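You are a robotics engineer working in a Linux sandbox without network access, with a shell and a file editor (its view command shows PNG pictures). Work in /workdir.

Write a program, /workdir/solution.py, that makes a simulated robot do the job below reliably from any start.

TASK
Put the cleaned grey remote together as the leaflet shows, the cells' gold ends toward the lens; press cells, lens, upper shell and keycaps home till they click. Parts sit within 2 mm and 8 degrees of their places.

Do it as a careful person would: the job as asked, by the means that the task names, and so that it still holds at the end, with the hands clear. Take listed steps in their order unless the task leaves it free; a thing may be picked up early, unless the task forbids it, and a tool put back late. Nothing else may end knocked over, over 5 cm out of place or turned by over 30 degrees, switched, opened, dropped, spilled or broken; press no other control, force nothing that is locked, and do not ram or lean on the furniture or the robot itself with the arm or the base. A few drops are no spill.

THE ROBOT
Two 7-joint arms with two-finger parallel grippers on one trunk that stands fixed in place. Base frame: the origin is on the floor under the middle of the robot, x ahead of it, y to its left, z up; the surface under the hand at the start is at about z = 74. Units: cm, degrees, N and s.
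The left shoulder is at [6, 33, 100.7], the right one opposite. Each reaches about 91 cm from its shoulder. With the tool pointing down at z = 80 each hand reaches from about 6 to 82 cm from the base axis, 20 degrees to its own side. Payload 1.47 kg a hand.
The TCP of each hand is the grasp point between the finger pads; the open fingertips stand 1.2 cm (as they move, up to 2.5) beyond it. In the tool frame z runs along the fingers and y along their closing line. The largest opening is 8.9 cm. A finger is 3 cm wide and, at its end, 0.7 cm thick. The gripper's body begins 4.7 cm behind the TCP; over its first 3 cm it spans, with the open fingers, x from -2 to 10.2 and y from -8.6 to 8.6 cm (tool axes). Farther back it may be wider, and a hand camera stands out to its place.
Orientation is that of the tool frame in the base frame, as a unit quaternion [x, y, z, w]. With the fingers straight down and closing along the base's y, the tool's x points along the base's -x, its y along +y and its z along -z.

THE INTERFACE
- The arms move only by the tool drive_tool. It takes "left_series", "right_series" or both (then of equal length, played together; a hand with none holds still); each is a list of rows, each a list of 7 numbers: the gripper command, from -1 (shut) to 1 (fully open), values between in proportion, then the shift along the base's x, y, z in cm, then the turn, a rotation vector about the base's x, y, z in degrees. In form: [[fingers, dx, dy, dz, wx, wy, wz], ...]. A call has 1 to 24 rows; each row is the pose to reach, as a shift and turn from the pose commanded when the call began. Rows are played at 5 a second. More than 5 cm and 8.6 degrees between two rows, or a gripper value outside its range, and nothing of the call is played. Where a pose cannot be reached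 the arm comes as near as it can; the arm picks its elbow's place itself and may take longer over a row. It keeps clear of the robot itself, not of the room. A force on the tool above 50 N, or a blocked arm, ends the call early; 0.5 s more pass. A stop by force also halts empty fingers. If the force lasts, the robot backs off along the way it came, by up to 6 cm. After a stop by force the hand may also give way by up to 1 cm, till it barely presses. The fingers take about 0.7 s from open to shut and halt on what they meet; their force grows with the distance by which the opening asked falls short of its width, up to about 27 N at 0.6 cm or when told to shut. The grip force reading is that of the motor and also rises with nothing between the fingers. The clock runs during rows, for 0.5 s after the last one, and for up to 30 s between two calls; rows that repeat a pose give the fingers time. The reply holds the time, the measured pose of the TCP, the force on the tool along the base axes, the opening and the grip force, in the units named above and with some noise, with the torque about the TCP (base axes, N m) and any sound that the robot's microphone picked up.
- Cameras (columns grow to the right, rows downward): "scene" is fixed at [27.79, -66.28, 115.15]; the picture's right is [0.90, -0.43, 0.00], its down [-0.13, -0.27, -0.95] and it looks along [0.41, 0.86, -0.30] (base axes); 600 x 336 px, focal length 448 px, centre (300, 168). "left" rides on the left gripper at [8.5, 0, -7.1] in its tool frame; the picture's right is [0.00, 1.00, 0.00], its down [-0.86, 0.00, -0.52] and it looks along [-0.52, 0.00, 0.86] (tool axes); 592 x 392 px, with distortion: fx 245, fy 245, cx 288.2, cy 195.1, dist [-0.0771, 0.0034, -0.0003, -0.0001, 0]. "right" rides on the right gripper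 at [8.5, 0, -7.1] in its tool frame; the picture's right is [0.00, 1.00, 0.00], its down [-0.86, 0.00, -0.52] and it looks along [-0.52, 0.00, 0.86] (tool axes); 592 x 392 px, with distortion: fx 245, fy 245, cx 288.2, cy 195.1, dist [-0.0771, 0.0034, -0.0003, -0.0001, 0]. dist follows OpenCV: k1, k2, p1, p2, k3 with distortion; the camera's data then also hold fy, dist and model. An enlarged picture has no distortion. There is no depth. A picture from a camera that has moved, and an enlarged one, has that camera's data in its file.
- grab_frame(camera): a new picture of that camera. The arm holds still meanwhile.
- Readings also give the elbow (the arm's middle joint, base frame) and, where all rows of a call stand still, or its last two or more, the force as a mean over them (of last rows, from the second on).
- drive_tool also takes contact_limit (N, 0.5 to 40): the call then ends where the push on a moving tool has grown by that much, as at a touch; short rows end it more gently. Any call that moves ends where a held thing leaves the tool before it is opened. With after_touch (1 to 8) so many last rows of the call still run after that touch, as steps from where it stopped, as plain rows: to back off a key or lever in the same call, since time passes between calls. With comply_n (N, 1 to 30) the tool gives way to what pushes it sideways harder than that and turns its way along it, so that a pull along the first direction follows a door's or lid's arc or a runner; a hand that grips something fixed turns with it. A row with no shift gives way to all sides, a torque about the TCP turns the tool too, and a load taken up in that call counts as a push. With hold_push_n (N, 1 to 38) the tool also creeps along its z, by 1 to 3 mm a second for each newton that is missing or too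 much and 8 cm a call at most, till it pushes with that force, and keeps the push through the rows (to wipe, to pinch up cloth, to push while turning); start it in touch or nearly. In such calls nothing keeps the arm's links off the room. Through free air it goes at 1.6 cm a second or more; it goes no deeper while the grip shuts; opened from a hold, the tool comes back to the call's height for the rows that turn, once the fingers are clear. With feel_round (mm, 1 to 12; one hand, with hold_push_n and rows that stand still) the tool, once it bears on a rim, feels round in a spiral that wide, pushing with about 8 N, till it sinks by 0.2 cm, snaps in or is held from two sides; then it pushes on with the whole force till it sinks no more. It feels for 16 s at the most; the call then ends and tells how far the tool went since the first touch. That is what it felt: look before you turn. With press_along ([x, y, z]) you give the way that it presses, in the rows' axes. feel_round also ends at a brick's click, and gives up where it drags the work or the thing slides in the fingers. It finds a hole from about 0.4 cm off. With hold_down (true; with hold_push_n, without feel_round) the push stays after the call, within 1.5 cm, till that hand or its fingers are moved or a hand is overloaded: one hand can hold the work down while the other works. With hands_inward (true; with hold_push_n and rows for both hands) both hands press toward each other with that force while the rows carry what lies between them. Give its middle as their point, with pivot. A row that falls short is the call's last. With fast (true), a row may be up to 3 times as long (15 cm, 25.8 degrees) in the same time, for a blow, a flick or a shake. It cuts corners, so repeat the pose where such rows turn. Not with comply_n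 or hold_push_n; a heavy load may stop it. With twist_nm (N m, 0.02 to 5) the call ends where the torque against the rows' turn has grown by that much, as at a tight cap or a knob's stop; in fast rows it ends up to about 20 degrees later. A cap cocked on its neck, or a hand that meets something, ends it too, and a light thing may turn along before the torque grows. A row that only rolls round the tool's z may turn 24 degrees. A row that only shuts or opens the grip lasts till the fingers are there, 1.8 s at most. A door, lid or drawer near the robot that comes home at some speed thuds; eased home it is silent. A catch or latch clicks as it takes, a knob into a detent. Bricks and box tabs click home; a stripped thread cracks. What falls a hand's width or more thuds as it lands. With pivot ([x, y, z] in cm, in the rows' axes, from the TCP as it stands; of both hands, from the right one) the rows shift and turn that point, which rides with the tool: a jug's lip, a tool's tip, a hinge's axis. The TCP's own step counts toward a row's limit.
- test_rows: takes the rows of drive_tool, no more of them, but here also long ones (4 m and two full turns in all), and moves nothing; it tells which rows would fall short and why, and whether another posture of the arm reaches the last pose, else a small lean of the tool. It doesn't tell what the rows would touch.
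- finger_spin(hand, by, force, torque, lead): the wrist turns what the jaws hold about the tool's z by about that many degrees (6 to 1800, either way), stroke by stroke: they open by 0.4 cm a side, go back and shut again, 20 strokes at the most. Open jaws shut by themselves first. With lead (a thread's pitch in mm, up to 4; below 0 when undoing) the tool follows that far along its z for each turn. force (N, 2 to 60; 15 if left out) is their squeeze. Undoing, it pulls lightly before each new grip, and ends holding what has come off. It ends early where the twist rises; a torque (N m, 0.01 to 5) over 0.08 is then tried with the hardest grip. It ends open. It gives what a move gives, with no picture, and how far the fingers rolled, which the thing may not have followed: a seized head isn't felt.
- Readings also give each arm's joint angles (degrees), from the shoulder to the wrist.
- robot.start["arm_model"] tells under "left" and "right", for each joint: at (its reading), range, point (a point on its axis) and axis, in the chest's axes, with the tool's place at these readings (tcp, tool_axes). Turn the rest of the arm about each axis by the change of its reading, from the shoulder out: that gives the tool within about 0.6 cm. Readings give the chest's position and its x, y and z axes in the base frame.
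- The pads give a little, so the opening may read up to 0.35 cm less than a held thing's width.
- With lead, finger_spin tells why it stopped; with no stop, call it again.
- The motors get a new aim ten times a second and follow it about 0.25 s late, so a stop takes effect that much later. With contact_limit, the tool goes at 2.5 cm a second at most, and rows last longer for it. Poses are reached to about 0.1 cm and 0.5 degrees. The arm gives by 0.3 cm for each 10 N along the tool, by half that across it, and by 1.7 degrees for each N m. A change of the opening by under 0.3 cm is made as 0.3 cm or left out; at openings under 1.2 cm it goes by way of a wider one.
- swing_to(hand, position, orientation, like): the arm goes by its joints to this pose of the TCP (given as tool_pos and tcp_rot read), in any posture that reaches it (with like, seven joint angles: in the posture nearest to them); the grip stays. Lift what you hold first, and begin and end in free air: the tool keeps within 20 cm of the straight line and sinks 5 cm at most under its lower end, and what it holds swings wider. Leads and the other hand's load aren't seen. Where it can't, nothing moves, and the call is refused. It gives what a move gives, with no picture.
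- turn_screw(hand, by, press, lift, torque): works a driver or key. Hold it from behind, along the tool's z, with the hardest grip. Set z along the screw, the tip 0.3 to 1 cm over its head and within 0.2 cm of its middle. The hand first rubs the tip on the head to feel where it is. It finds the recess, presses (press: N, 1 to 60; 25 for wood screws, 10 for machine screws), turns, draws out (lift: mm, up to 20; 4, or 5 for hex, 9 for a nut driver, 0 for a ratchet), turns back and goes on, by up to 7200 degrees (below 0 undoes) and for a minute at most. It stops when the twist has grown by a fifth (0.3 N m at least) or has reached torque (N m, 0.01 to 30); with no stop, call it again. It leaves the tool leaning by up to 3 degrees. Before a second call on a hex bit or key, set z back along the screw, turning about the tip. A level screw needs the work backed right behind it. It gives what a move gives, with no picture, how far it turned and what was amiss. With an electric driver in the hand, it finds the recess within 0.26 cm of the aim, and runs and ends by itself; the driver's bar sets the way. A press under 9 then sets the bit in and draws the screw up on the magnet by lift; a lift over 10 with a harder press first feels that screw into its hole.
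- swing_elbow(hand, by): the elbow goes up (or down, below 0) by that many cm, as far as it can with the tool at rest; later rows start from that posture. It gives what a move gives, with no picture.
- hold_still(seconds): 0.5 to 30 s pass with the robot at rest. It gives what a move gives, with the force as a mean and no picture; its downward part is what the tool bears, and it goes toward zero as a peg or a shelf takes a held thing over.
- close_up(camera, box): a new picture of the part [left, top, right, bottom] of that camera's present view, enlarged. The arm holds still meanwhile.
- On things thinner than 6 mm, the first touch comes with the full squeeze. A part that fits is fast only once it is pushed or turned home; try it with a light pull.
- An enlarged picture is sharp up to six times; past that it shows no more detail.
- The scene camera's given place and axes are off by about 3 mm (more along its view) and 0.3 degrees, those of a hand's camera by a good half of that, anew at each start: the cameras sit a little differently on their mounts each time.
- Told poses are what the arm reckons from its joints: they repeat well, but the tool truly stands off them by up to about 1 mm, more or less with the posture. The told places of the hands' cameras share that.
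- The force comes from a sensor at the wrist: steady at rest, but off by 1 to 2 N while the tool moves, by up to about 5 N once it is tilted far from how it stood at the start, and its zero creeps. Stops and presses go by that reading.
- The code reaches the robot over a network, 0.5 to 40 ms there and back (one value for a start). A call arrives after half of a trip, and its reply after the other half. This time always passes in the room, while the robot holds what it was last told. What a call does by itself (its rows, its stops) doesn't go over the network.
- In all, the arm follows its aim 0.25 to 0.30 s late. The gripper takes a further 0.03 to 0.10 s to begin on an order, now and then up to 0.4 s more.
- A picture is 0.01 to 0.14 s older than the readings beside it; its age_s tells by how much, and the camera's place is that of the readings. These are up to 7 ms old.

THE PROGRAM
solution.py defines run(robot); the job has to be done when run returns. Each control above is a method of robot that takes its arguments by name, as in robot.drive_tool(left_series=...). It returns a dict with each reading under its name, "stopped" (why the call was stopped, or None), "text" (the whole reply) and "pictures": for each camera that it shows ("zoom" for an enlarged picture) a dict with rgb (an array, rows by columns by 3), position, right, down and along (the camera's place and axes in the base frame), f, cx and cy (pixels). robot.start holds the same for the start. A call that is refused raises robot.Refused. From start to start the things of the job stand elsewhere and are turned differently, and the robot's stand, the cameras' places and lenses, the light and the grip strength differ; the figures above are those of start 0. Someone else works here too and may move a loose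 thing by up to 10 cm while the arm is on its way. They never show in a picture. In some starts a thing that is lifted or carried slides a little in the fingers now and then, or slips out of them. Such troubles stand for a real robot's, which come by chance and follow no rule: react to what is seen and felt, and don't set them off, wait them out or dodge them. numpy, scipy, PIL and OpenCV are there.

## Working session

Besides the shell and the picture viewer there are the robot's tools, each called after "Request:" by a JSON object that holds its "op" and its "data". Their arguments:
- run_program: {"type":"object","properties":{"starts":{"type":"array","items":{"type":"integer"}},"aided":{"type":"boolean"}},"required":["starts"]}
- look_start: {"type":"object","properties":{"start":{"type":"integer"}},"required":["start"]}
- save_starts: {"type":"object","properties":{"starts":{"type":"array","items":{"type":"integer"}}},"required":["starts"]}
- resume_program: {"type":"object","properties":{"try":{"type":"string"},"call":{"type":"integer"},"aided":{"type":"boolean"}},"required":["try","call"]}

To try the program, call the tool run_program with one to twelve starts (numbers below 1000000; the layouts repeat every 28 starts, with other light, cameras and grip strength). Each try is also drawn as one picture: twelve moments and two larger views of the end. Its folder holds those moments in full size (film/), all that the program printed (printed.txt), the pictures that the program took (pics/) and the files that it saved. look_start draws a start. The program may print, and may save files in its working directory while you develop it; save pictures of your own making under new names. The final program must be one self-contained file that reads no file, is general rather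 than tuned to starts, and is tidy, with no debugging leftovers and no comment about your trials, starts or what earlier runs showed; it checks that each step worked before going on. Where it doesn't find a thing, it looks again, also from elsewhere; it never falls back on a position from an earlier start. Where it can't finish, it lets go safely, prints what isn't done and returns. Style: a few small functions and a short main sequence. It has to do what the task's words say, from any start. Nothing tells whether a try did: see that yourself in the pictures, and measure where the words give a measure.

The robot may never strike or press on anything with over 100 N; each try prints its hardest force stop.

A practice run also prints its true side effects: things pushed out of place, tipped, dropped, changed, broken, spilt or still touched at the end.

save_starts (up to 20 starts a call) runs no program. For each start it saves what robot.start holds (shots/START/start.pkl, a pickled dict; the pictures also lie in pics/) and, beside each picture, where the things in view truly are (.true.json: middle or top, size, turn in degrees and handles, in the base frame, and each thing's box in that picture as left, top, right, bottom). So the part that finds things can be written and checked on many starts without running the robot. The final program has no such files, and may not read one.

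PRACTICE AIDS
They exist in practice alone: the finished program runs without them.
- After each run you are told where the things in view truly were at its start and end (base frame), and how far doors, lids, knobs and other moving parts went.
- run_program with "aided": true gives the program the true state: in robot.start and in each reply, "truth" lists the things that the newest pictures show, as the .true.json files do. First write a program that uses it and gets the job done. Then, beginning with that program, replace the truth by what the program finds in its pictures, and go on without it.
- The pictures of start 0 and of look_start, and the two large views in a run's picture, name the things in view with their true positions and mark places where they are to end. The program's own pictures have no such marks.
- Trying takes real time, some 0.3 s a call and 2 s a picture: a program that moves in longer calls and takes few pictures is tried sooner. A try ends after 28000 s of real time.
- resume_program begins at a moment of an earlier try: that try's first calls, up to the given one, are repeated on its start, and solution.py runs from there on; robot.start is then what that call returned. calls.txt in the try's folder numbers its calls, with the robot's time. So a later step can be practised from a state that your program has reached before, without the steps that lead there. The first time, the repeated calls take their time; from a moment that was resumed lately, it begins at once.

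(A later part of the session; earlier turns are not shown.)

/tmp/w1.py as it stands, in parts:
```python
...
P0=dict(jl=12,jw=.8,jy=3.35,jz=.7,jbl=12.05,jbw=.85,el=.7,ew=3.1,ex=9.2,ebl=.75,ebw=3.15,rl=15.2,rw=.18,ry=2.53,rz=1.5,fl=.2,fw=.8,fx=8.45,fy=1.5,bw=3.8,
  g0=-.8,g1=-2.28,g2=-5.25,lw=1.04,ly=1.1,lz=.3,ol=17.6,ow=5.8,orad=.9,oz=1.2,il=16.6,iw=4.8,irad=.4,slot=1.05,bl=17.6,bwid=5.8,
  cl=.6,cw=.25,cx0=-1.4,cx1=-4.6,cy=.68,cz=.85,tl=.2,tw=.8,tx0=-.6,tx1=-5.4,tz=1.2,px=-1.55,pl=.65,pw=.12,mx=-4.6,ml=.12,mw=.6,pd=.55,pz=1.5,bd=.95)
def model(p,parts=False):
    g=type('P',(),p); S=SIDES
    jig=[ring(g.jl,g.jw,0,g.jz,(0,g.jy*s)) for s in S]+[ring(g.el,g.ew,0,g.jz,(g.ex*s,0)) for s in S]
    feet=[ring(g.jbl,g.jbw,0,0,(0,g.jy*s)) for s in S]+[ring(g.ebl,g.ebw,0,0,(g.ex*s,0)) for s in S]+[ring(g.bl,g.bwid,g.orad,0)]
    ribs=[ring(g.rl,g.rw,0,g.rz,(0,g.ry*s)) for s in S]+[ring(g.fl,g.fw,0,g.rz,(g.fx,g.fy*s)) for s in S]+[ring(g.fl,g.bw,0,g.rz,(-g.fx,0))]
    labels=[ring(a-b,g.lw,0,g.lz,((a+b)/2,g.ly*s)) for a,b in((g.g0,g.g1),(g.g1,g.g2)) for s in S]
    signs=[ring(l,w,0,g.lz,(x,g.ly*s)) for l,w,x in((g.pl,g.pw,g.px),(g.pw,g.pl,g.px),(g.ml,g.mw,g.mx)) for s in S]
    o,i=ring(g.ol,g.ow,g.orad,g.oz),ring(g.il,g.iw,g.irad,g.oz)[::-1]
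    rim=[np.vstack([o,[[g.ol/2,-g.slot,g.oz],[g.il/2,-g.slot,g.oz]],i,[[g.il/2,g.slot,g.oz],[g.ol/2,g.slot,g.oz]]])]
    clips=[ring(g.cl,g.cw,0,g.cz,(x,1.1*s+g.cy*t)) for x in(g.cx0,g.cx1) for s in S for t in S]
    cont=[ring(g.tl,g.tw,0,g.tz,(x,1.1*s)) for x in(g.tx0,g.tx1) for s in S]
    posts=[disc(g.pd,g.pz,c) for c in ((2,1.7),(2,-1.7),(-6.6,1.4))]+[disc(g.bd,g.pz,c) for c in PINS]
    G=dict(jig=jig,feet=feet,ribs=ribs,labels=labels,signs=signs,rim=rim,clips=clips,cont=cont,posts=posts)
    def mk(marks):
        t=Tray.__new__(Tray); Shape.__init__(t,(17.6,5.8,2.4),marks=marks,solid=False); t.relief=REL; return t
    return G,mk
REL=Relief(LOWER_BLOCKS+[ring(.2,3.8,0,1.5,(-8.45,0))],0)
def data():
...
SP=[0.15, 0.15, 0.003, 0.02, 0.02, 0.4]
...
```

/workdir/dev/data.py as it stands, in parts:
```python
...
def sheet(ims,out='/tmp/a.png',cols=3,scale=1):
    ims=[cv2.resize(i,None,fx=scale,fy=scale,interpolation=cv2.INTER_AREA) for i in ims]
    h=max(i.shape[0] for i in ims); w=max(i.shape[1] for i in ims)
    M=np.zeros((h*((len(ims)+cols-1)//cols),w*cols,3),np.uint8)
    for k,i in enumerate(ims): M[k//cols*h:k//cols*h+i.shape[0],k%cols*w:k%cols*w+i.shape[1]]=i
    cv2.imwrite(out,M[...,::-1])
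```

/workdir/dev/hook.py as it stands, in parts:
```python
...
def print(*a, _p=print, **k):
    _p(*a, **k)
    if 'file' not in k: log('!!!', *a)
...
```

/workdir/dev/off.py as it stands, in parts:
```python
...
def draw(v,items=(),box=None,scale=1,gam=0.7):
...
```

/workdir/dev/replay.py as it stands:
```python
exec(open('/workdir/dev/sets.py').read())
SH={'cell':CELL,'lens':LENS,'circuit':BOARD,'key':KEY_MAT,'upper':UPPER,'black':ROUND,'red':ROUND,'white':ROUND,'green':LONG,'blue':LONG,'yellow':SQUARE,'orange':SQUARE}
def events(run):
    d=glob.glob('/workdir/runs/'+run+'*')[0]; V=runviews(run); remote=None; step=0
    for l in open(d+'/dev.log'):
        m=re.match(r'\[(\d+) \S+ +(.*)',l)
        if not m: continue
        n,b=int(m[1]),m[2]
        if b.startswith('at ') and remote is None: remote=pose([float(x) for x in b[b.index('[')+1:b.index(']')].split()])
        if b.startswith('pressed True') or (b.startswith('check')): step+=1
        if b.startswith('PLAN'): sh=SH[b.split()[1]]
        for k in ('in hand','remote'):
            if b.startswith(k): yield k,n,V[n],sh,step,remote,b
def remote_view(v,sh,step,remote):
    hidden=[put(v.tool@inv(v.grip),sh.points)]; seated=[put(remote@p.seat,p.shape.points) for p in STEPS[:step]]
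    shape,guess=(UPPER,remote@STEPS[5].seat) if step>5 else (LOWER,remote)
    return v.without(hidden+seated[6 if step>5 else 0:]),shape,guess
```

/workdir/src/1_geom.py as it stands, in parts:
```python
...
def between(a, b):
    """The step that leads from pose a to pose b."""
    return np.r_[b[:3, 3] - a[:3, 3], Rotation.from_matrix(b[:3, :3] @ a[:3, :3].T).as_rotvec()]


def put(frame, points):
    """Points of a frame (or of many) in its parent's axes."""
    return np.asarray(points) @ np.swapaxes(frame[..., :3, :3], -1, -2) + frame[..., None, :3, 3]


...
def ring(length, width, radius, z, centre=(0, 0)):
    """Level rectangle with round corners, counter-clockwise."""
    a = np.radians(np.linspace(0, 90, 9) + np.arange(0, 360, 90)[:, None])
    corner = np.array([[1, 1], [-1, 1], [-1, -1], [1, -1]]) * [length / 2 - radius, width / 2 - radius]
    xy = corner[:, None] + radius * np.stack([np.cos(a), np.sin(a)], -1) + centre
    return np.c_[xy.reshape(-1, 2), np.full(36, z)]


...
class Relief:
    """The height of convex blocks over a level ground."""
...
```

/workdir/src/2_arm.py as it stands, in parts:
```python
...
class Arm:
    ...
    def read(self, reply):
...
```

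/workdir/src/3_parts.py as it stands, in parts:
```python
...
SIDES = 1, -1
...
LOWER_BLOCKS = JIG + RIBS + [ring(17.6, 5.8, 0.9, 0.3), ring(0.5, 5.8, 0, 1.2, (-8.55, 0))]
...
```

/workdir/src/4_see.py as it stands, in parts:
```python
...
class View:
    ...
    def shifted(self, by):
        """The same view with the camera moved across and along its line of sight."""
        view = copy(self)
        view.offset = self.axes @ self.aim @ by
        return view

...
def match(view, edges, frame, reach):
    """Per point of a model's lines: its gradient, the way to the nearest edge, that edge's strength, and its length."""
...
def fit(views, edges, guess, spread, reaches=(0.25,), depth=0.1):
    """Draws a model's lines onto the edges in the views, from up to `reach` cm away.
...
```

View /tmp/a.png

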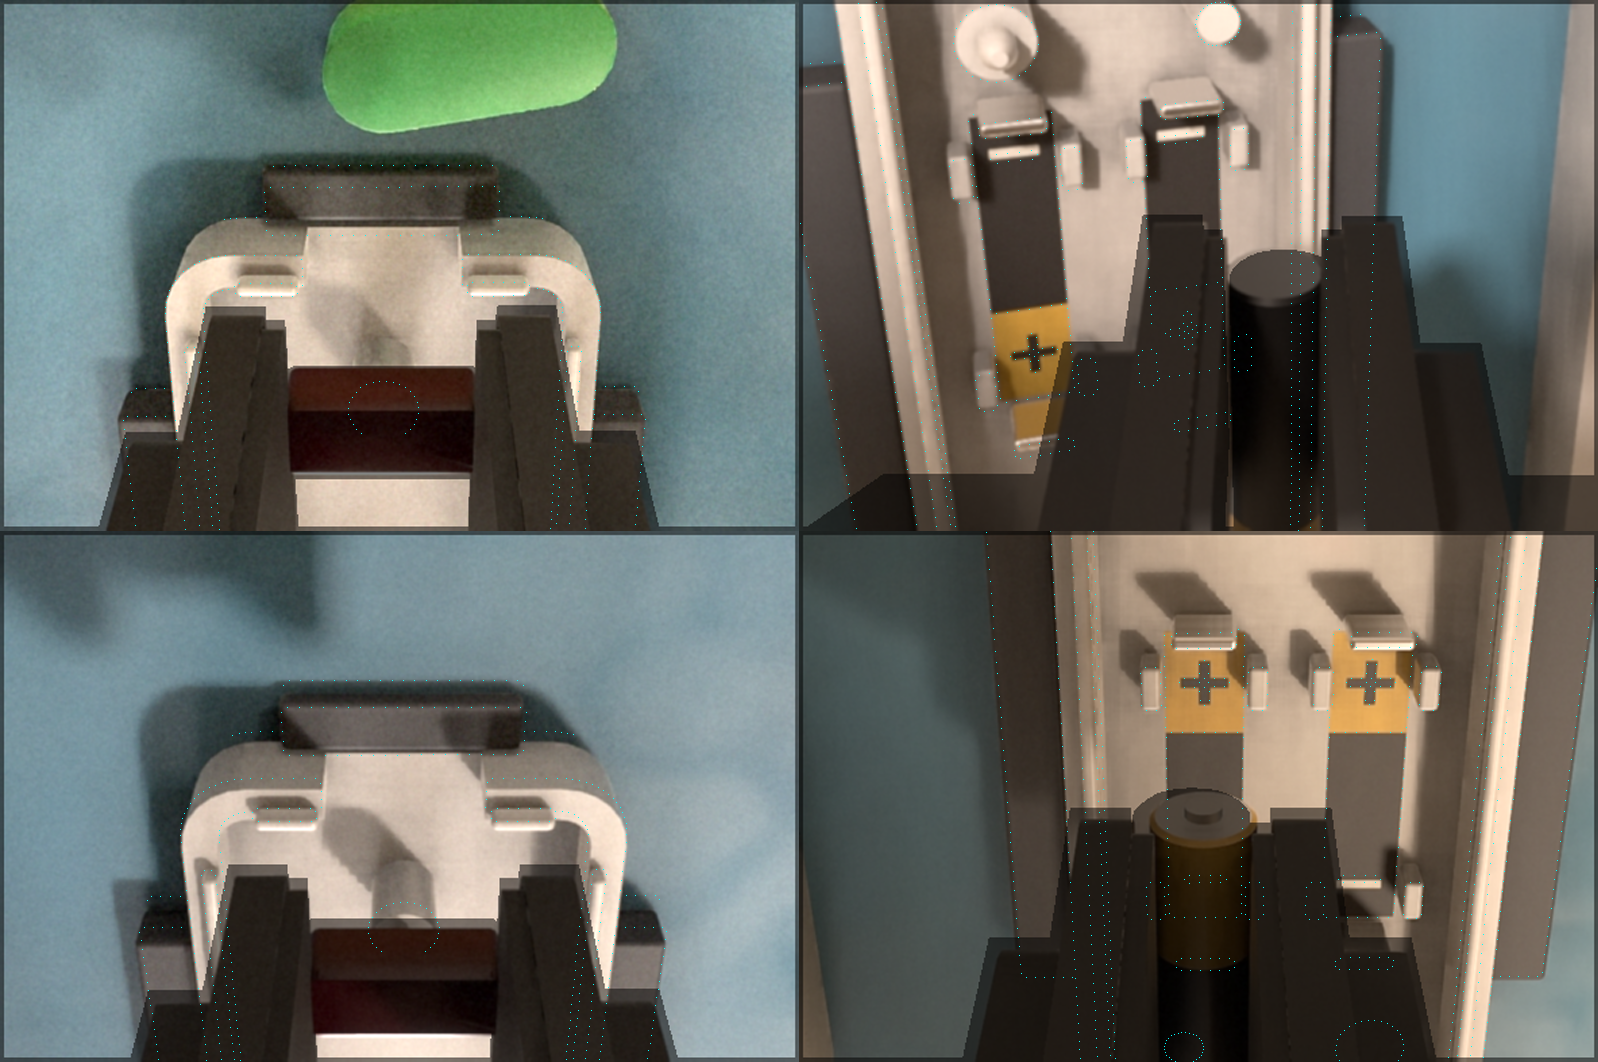

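```bash
cd /workdir && cat > /tmp/w2.py <<'E'
__name__='x'; exec(open('/tmp/w1.py').read())
D=data(); P=dict(P0); P.update(tx0=-.72,tl=.12,tx1=-5.35)
def ev(M,poses):
    s=l=0
    for (tag,step,w,g),f in zip(D,poses):
        try: m=match(w.shifted(f.shifts[0]),M.edges,f.pose,3)
        except IndexError: continue
        k=1 if step<0 or step==3 else 2.5 if step==2 else 1.5
        s+=k*(m[:,10]*np.exp(-(m[:,9]/1.2)**2))@m[:,11]; l+=k*m[:,11].sum()
    return s,l
for rnd in range(4):
    G,mk=model(P); M=mk(sum(G.values(),[])) if rnd else mk(sum([v for k,v in G.items() if k not in('jig','feet','cont')],[])+G['jig'][:2])
    poses=[fit([w],M.edges,g,SP,(0.25,0.1)) for tag,step,w,g in D]
    print(rnd,np.mean([f.share for f in poses]).round(3),[(d[0],between(d[3],f.pose)[0].round(2).item(),f.share.round(2).item()) for d,f in zip(D,poses) if d[1]==2],flush=True)
    for k in P:
        if k in('lz','ly','g1','oz'): continue
        G0=model(P)[0]; G1=model(P|{k:P[k]+.01})[0]; ch=[(n,i) for n in G0 for i in range(len(G0[n])) if not np.allclose(G0[n][i],G1[n][i])]
        def val(x):
            G=model(P|{k:x})[0]; s,l=ev(mk([G[n][i] for n,i in ch]),poses); return s-0.5*l
        xs=P[k]+np.linspace(-1,1,9)*(0.16,0.1,0.06,0.04)[rnd]*(2 if P[k]>11 else 1); xs=xs[abs(xs)>0.05]
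        v=np.array([val(x) for x in xs]); P[k]=round(float(xs[v.argmax()]),3)
    print({k:v for k,v in P.items()},flush=True)
G,mk=model(P)
for n in G:
    s,l=ev(mk(G[n]),poses); print(n,round(s/l,2),round(l))
pickle.dump(P,open('/tmp/P.pkl','wb'))
E
time python3 /tmp/w2.py
```

```text
0 0.649 [('5:434', -0.02, 0.58), ('110:189', -0.02, 0.59), ('84:197', 0.0, 0.58), ('87:269', 0.08, 0.51), ('97:207', -0.04, 0.65)]
{'jl': 12.0, 'jw': 0.88, 'jy': 3.35, 'jz': 0.74, 'jbl': 11.97, 'jbw': 0.85, 'el': 0.66, 'ew': 3.18, 'ex': 9.24, 'ebl': 0.71, 'ebw': 3.07, 'rl': 15.12, 'rw': 0.18, 'ry': 2.53, 'rz': 1.5, 'fl': 0.28, 'fw': 0.68, 'fx': 8.49, 'fy': 1.5, 'bw': 3.8, 'g0': -0.8, 'g1': -2.28, 'g2': -5.17, 'lw': 1.04, 'ly': 1.1, 'lz': 0.3, 'ol': 17.6, 'ow': 5.8, 'orad': 0.9, 'oz': 1.2, 'il': 16.6, 'iw': 4.92, 'irad': 0.56, 'slot': 1.01, 'bl': 17.6, 'bwid': 5.8, 'cl': 0.6, 'cw': 0.25, 'cx0': -1.4, 'cx1': -4.6, 'cy': 0.68, 'cz': 0.85, 'tl': 0.2, 'tw': 0.76, 'tx0': -0.64, 'tx1': -5.35, 'tz': 1.2, 'px': -1.55, 'pl': 0.65, 'pw': 0.16, 'mx': -4.64, 'ml': 0.2, 'mw': 0.64, 'pd': 0.47, 'pz': 1.54, 'bd': 0.91}
1 0.68 [('5:434', -0.03, 0.5), ('110:189', -0.01, 0.49), ('84:197', 0.0, 0.51), ('87:269', 0.08, 0.46), ('97:207', 0.13, 0.47)]
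{'jl': 11.9, 'jw': 0.855, 'jy': 3.35, 'jz': 0.765, 'jbl': 11.82, 'jbw': 0.875, 'el': 0.635, 'ew': 3.155, 'ex': 9.24, 'ebl': 0.735, 'ebw': 3.095, 'rl': 15.12, 'rw': 0.155, 'ry': 2.53, 'rz': 1.5, 'fl': 0.33, 'fw': 0.705, 'fx': 8.515, 'fy': 1.5, 'bw': 3.9, 'g0': -0.825, 'g1': -2.28, 'g2': -5.17, 'lw': 1.04, 'ly': 1.1, 'lz': 0.3, 'ol': 17.6, 'ow': 5.8, 'orad': 0.925, 'oz': 1.2, 'il': 16.7, 'iw': 5.02, 'irad': 0.66, 'slot': 1.035, 'bl': 17.6, 'bwid': 5.8, 'cl': 0.6, 'cw': 0.225, 'cx0': -1.4, 'cx1': -4.6, 'cy': 0.68, 'cz': 0.825, 'tl': 0.175, 'tw': 0.785, 'tx0': -0.64, 'tx1': -5.375, 'tz': 1.2, 'px': -1.55, 'pl': 0.65, 'pw': 0.16, 'mx': -4.64, 'ml': 0.175, 'mw': 0.64, 'pd': 0.47, 'pz': 1.515, 'bd': 0.91}
2 0.718 [('5:434', -0.03, 0.59), ('110:189', -0.02, 0.57), ('84:197', -0.0, 0.55), ('87:269', 0.09, 0.5), ('97:207', 0.13, 0.63)]
{'jl': 11.9, 'jw': 0.84, 'jy': 3.35, 'jz': 0.78, 'jbl': 11.82, 'jbw': 0.875, 'el': 0.635, 'ew': 3.14, 'ex': 9.24, 'ebl': 0.735, 'ebw': 3.155, 'rl': 15.09, 'rw': 0.155, 'ry': 2.53, 'rz': 1.5, 'fl': 0.315, 'fw': 0.72, 'fx': 8.515, 'fy': 1.5, 'bw': 3.9, 'g0': -0.81, 'g1': -2.28, 'g2': -5.185, 'lw': 1.04, 'ly': 1.1, 'lz': 0.3, 'ol': 17.6, 'ow': 5.8, 'orad': 0.91, 'oz': 1.2, 'il': 16.73, 'iw': 5.05, 'irad': 0.72, 'slot': 1.035, 'bl': 17.6, 'bwid': 5.8, 'cl': 0.615, 'cw': 0.24, 'cx0': -1.4, 'cx1': -4.6, 'cy': 0.695, 'cz': 0.81, 'tl': 0.175, 'tw': 0.785, 'tx0': -0.64, 'tx1': -5.375, 'tz': 1.185, 'px': -1.55, 'pl': 0.635, 'pw': 0.145, 'mx': -4.655, 'ml': 0.16, 'mw': 0.655, 'pd': 0.485, 'pz': 1.515, 'bd': 0.895}
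3 0.736 [('5:434', -0.03, 0.62), ('110:189', -0.02, 0.61), ('84:197', -0.0, 0.56), ('87:269', 0.08, 0.51), ('97:207', 0.13, 0.65)]
{'jl': 11.88, 'jw': 0.83, 'jy': 3.35, 'jz': 0.79, 'jbl': 11.82, 'jbw': 0.875, 'el': 0.635, 'ew': 3.14, 'ex': 9.24, 'ebl': 0.735, 'ebw': 3.145, 'rl': 15.09, 'rw': 0.165, 'ry': 2.53, 'rz': 1.5, 'fl': 0.305, 'fw': 0.71, 'fx': 8.515, 'fy': 1.5, 'bw': 3.89, 'g0': -0.82, 'g1': -2.28, 'g2': -5.185, 'lw': 1.04, 'ly': 1.1, 'lz': 0.3, 'ol': 17.6, 'ow': 5.8, 'orad': 0.91, 'oz': 1.2, 'il': 16.79, 'iw': 5.08, 'irad': 0.76, 'slot': 1.035, 'bl': 17.6, 'bwid': 5.8, 'cl': 0.615, 'cw': 0.23, 'cx0': -1.41, 'cx1': -4.61, 'cy': 0.695, 'cz': 0.81, 'tl': 0.175, 'tw': 0.785, 'tx0': -0.65, 'tx1': -5.365, 'tz': 1.165, 'px': -1.54, 'pl': 0.635, 'pw': 0.155, 'mx': -4.655, 'ml': 0.15, 'mw': 0.645, 'pd': 0.485, 'pz': 1.515, 'bd': 0.895}
jig 0.65 6893
feet 0.75 1726
ribs 0.73 10240
labels 0.83 3394
signs 0.83 1410
rim 0.91 6787
clips 0.79 2144
cont 0.78 1153
posts 0.81 1038
real	1m44.606s
user	1m51.975s
sys	0m0.518s
```

```bash
cd /workdir && sed -i "s/^D=data(); P=dict(P0).*/D=data(); P=pickle.load(open('\/tmp\/P.pkl','rb')); P.update(il=16.96,iw=5.16,irad=.6,jz=.78,jl=11.8,jw=.8,ez=.78)/; s/ if rnd else mk(sum(\[v for k.*$//" /tmp/w2.py && sed -i 's/ring(g.el,g.ew,0,g.jz,/ring(g.el,g.ew,0,g.ez,/' /tmp/w1.py && sed -i "s/(0.16,0.1,0.06,0.04)/(0.12,0.08,0.05,0.04)/" /tmp/w2.py && cat >> /tmp/w2.py <<'E'
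M=mk(sum(G.values(),[])); ims=[]
for (tag,step,w,g),f in zip(D,poses):
    if tag in('110:189','87:269'): ims.append(draw(w.shifted(f.shifts[0]),[(M.edges,f.pose)],scale=3,gam=.8)[250:950,300:1500])
sheet(ims,cols=1)
E
time python3 /tmp/w2.py | tail -11
```

```text
3 0.736 [('5:434', -0.03, 0.63), ('110:189', -0.02, 0.62), ('84:197', -0.0, 0.56), ('87:269', 0.08, 0.5), ('97:207', 0.13, 0.64)]
{'jl': 11.88, 'jw': 0.83, 'jy': 3.35, 'jz': 0.78, 'jbl': 11.82, 'jbw': 0.875, 'el': 0.635, 'ew': 3.153, 'ex': 9.24, 'ebl': 0.735, 'ebw': 3.105, 'rl': 15.09, 'rw': 0.165, 'ry': 2.53, 'rz': 1.5, 'fl': 0.305, 'fw': 0.765, 'fx': 8.515, 'fy': 1.48, 'bw': 3.807, 'g0': -0.83, 'g1': -2.28, 'g2': -5.185, 'lw': 1.04, 'ly': 1.1, 'lz': 0.3, 'ol': 17.6, 'ow': 5.8, 'orad': 0.91, 'oz': 1.2, 'il': 17.02, 'iw': 5.203, 'irad': 0.642, 'slot': 1.035, 'bl': 17.6, 'bwid': 5.8, 'cl': 0.583, 'cw': 0.23, 'cx0': -1.422, 'cx1': -4.623, 'cy': 0.695, 'cz': 0.81, 'tl': 0.175, 'tw': 0.795, 'tx0': -0.65, 'tx1': -5.365, 'tz': 1.165, 'px': -1.54, 'pl': 0.635, 'pw': 0.155, 'mx': -4.655, 'ml': 0.15, 'mw': 0.645, 'pd': 0.485, 'pz': 1.515, 'bd': 0.895, 'ez': 0.78}
jig 0.66 6897
feet 0.76 1717
ribs 0.74 10255
labels 0.83 3395
signs 0.83 1413
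rim 0.82 8253
clips 0.81 2057
cont 0.77 1163
posts 0.81 1039
real	1m42.287s
user	1m52.690s
sys	0m0.874s
```

View /tmp/a.png

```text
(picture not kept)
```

```bash
cd /workdir && sed -i "s/P.update(il=16.96.*/P.update(il=16.6,iw=4.8,irad=.45,ez=.4,ez2=.4,el=.7,ex=9.2,fl=.18,fx=8.45,fw=.8,fy=1.5)/; s/if k in('lz','ly','g1','oz')/if k in('lz','ly','g1','oz','il','iw','irad')/" /tmp/w2.py && sed -i 's/ring(g.el,g.ew,0,g.ez,/ring(g.el,g.ew,0,g.ez if s>0 else g.ez2,/' /tmp/w1.py && python3 - <<'E'
s=open('/tmp/w1.py').read()
s=s.replace("REL=Relief(LOWER_BLOCKS+[ring(.2,3.8,0,1.5,(-8.45,0))],0)","REL=Relief([ring(11.85,.8,0,.78,(0,3.35*s)) for s in SIDES]+[ring(.7,3.1,0,.4,(9.2*s,0)) for s in SIDES]+LOWER_BLOCKS[4:]+[ring(.2,3.8,0,1.5,(-8.45,0))],0)")
open('/tmp/w1.py','w').write(s)
s=open('/tmp/w2.py').read()
s=s.replace("if tag in('110:189','87:269'): ims.append(draw(w.shifted(f.shifts[0]),[(M.edges,f.pose)],scale=3,gam=.8)[250:950,300:1500])","if tag in('87:269',): ims.append(draw(w.shifted(f.shifts[0]),[(M.edges,f.pose)],scale=3,gam=.8)[300:900,300:1500])\n    if tag in('87:40','95:38'): ims.append(draw(w.shifted(f.shifts[0]),[(M.edges,f.pose)],scale=3,gam=.8,box=(put(f.pose,[[-7.5,0,1]])[0],300)))").replace("sheet(ims,cols=1)","sheet([ims[0],np.hstack(ims[1:])],cols=1)")
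open('/tmp/w2.py','w').write(s)
E
time python3 /tmp/w2.py | tail -11
```

```text
3 0.714 [('5:434', -0.03, 0.68), ('110:189', -0.02, 0.65), ('84:197', 0.0, 0.65), ('87:269', 0.09, 0.51), ('97:207', -0.04, 0.63)]
{'jl': 11.88, 'jw': 0.83, 'jy': 3.35, 'jz': 0.78, 'jbl': 11.965, 'jbw': 0.865, 'el': 0.732, 'ew': 3.266, 'ex': 9.2, 'ebl': 0.812, 'ebw': 3.098, 'rl': 15.09, 'rw': 0.165, 'ry': 2.53, 'rz': 1.5, 'fl': 0.302, 'fw': 0.712, 'fx': 8.51, 'fy': 1.5, 'bw': 3.83, 'g0': -0.82, 'g1': -2.28, 'g2': -5.195, 'lw': 1.04, 'ly': 1.1, 'lz': 0.3, 'ol': 17.6, 'ow': 5.8, 'orad': 0.9, 'oz': 1.2, 'il': 16.6, 'iw': 4.8, 'irad': 0.45, 'slot': 1.035, 'bl': 17.6, 'bwid': 5.8, 'cl': 0.583, 'cw': 0.23, 'cx0': -1.422, 'cx1': -4.623, 'cy': 0.695, 'cz': 0.81, 'tl': 0.175, 'tw': 0.783, 'tx0': -0.65, 'tx1': -5.365, 'tz': 1.165, 'px': -1.54, 'pl': 0.635, 'pw': 0.145, 'mx': -4.655, 'ml': 0.15, 'mw': 0.645, 'pd': 0.485, 'pz': 1.515, 'bd': 0.895, 'ez': 0.29, 'ez2': 0.69}
jig 0.7 6781
feet 0.75 1966
ribs 0.74 10230
labels 0.83 3393
signs 0.84 1399
rim 0.7 10042
clips 0.82 2057
cont 0.79 1151
posts 0.81 1039
real	1m29.300s
user	1m42.219s
sys	0m0.613s
```

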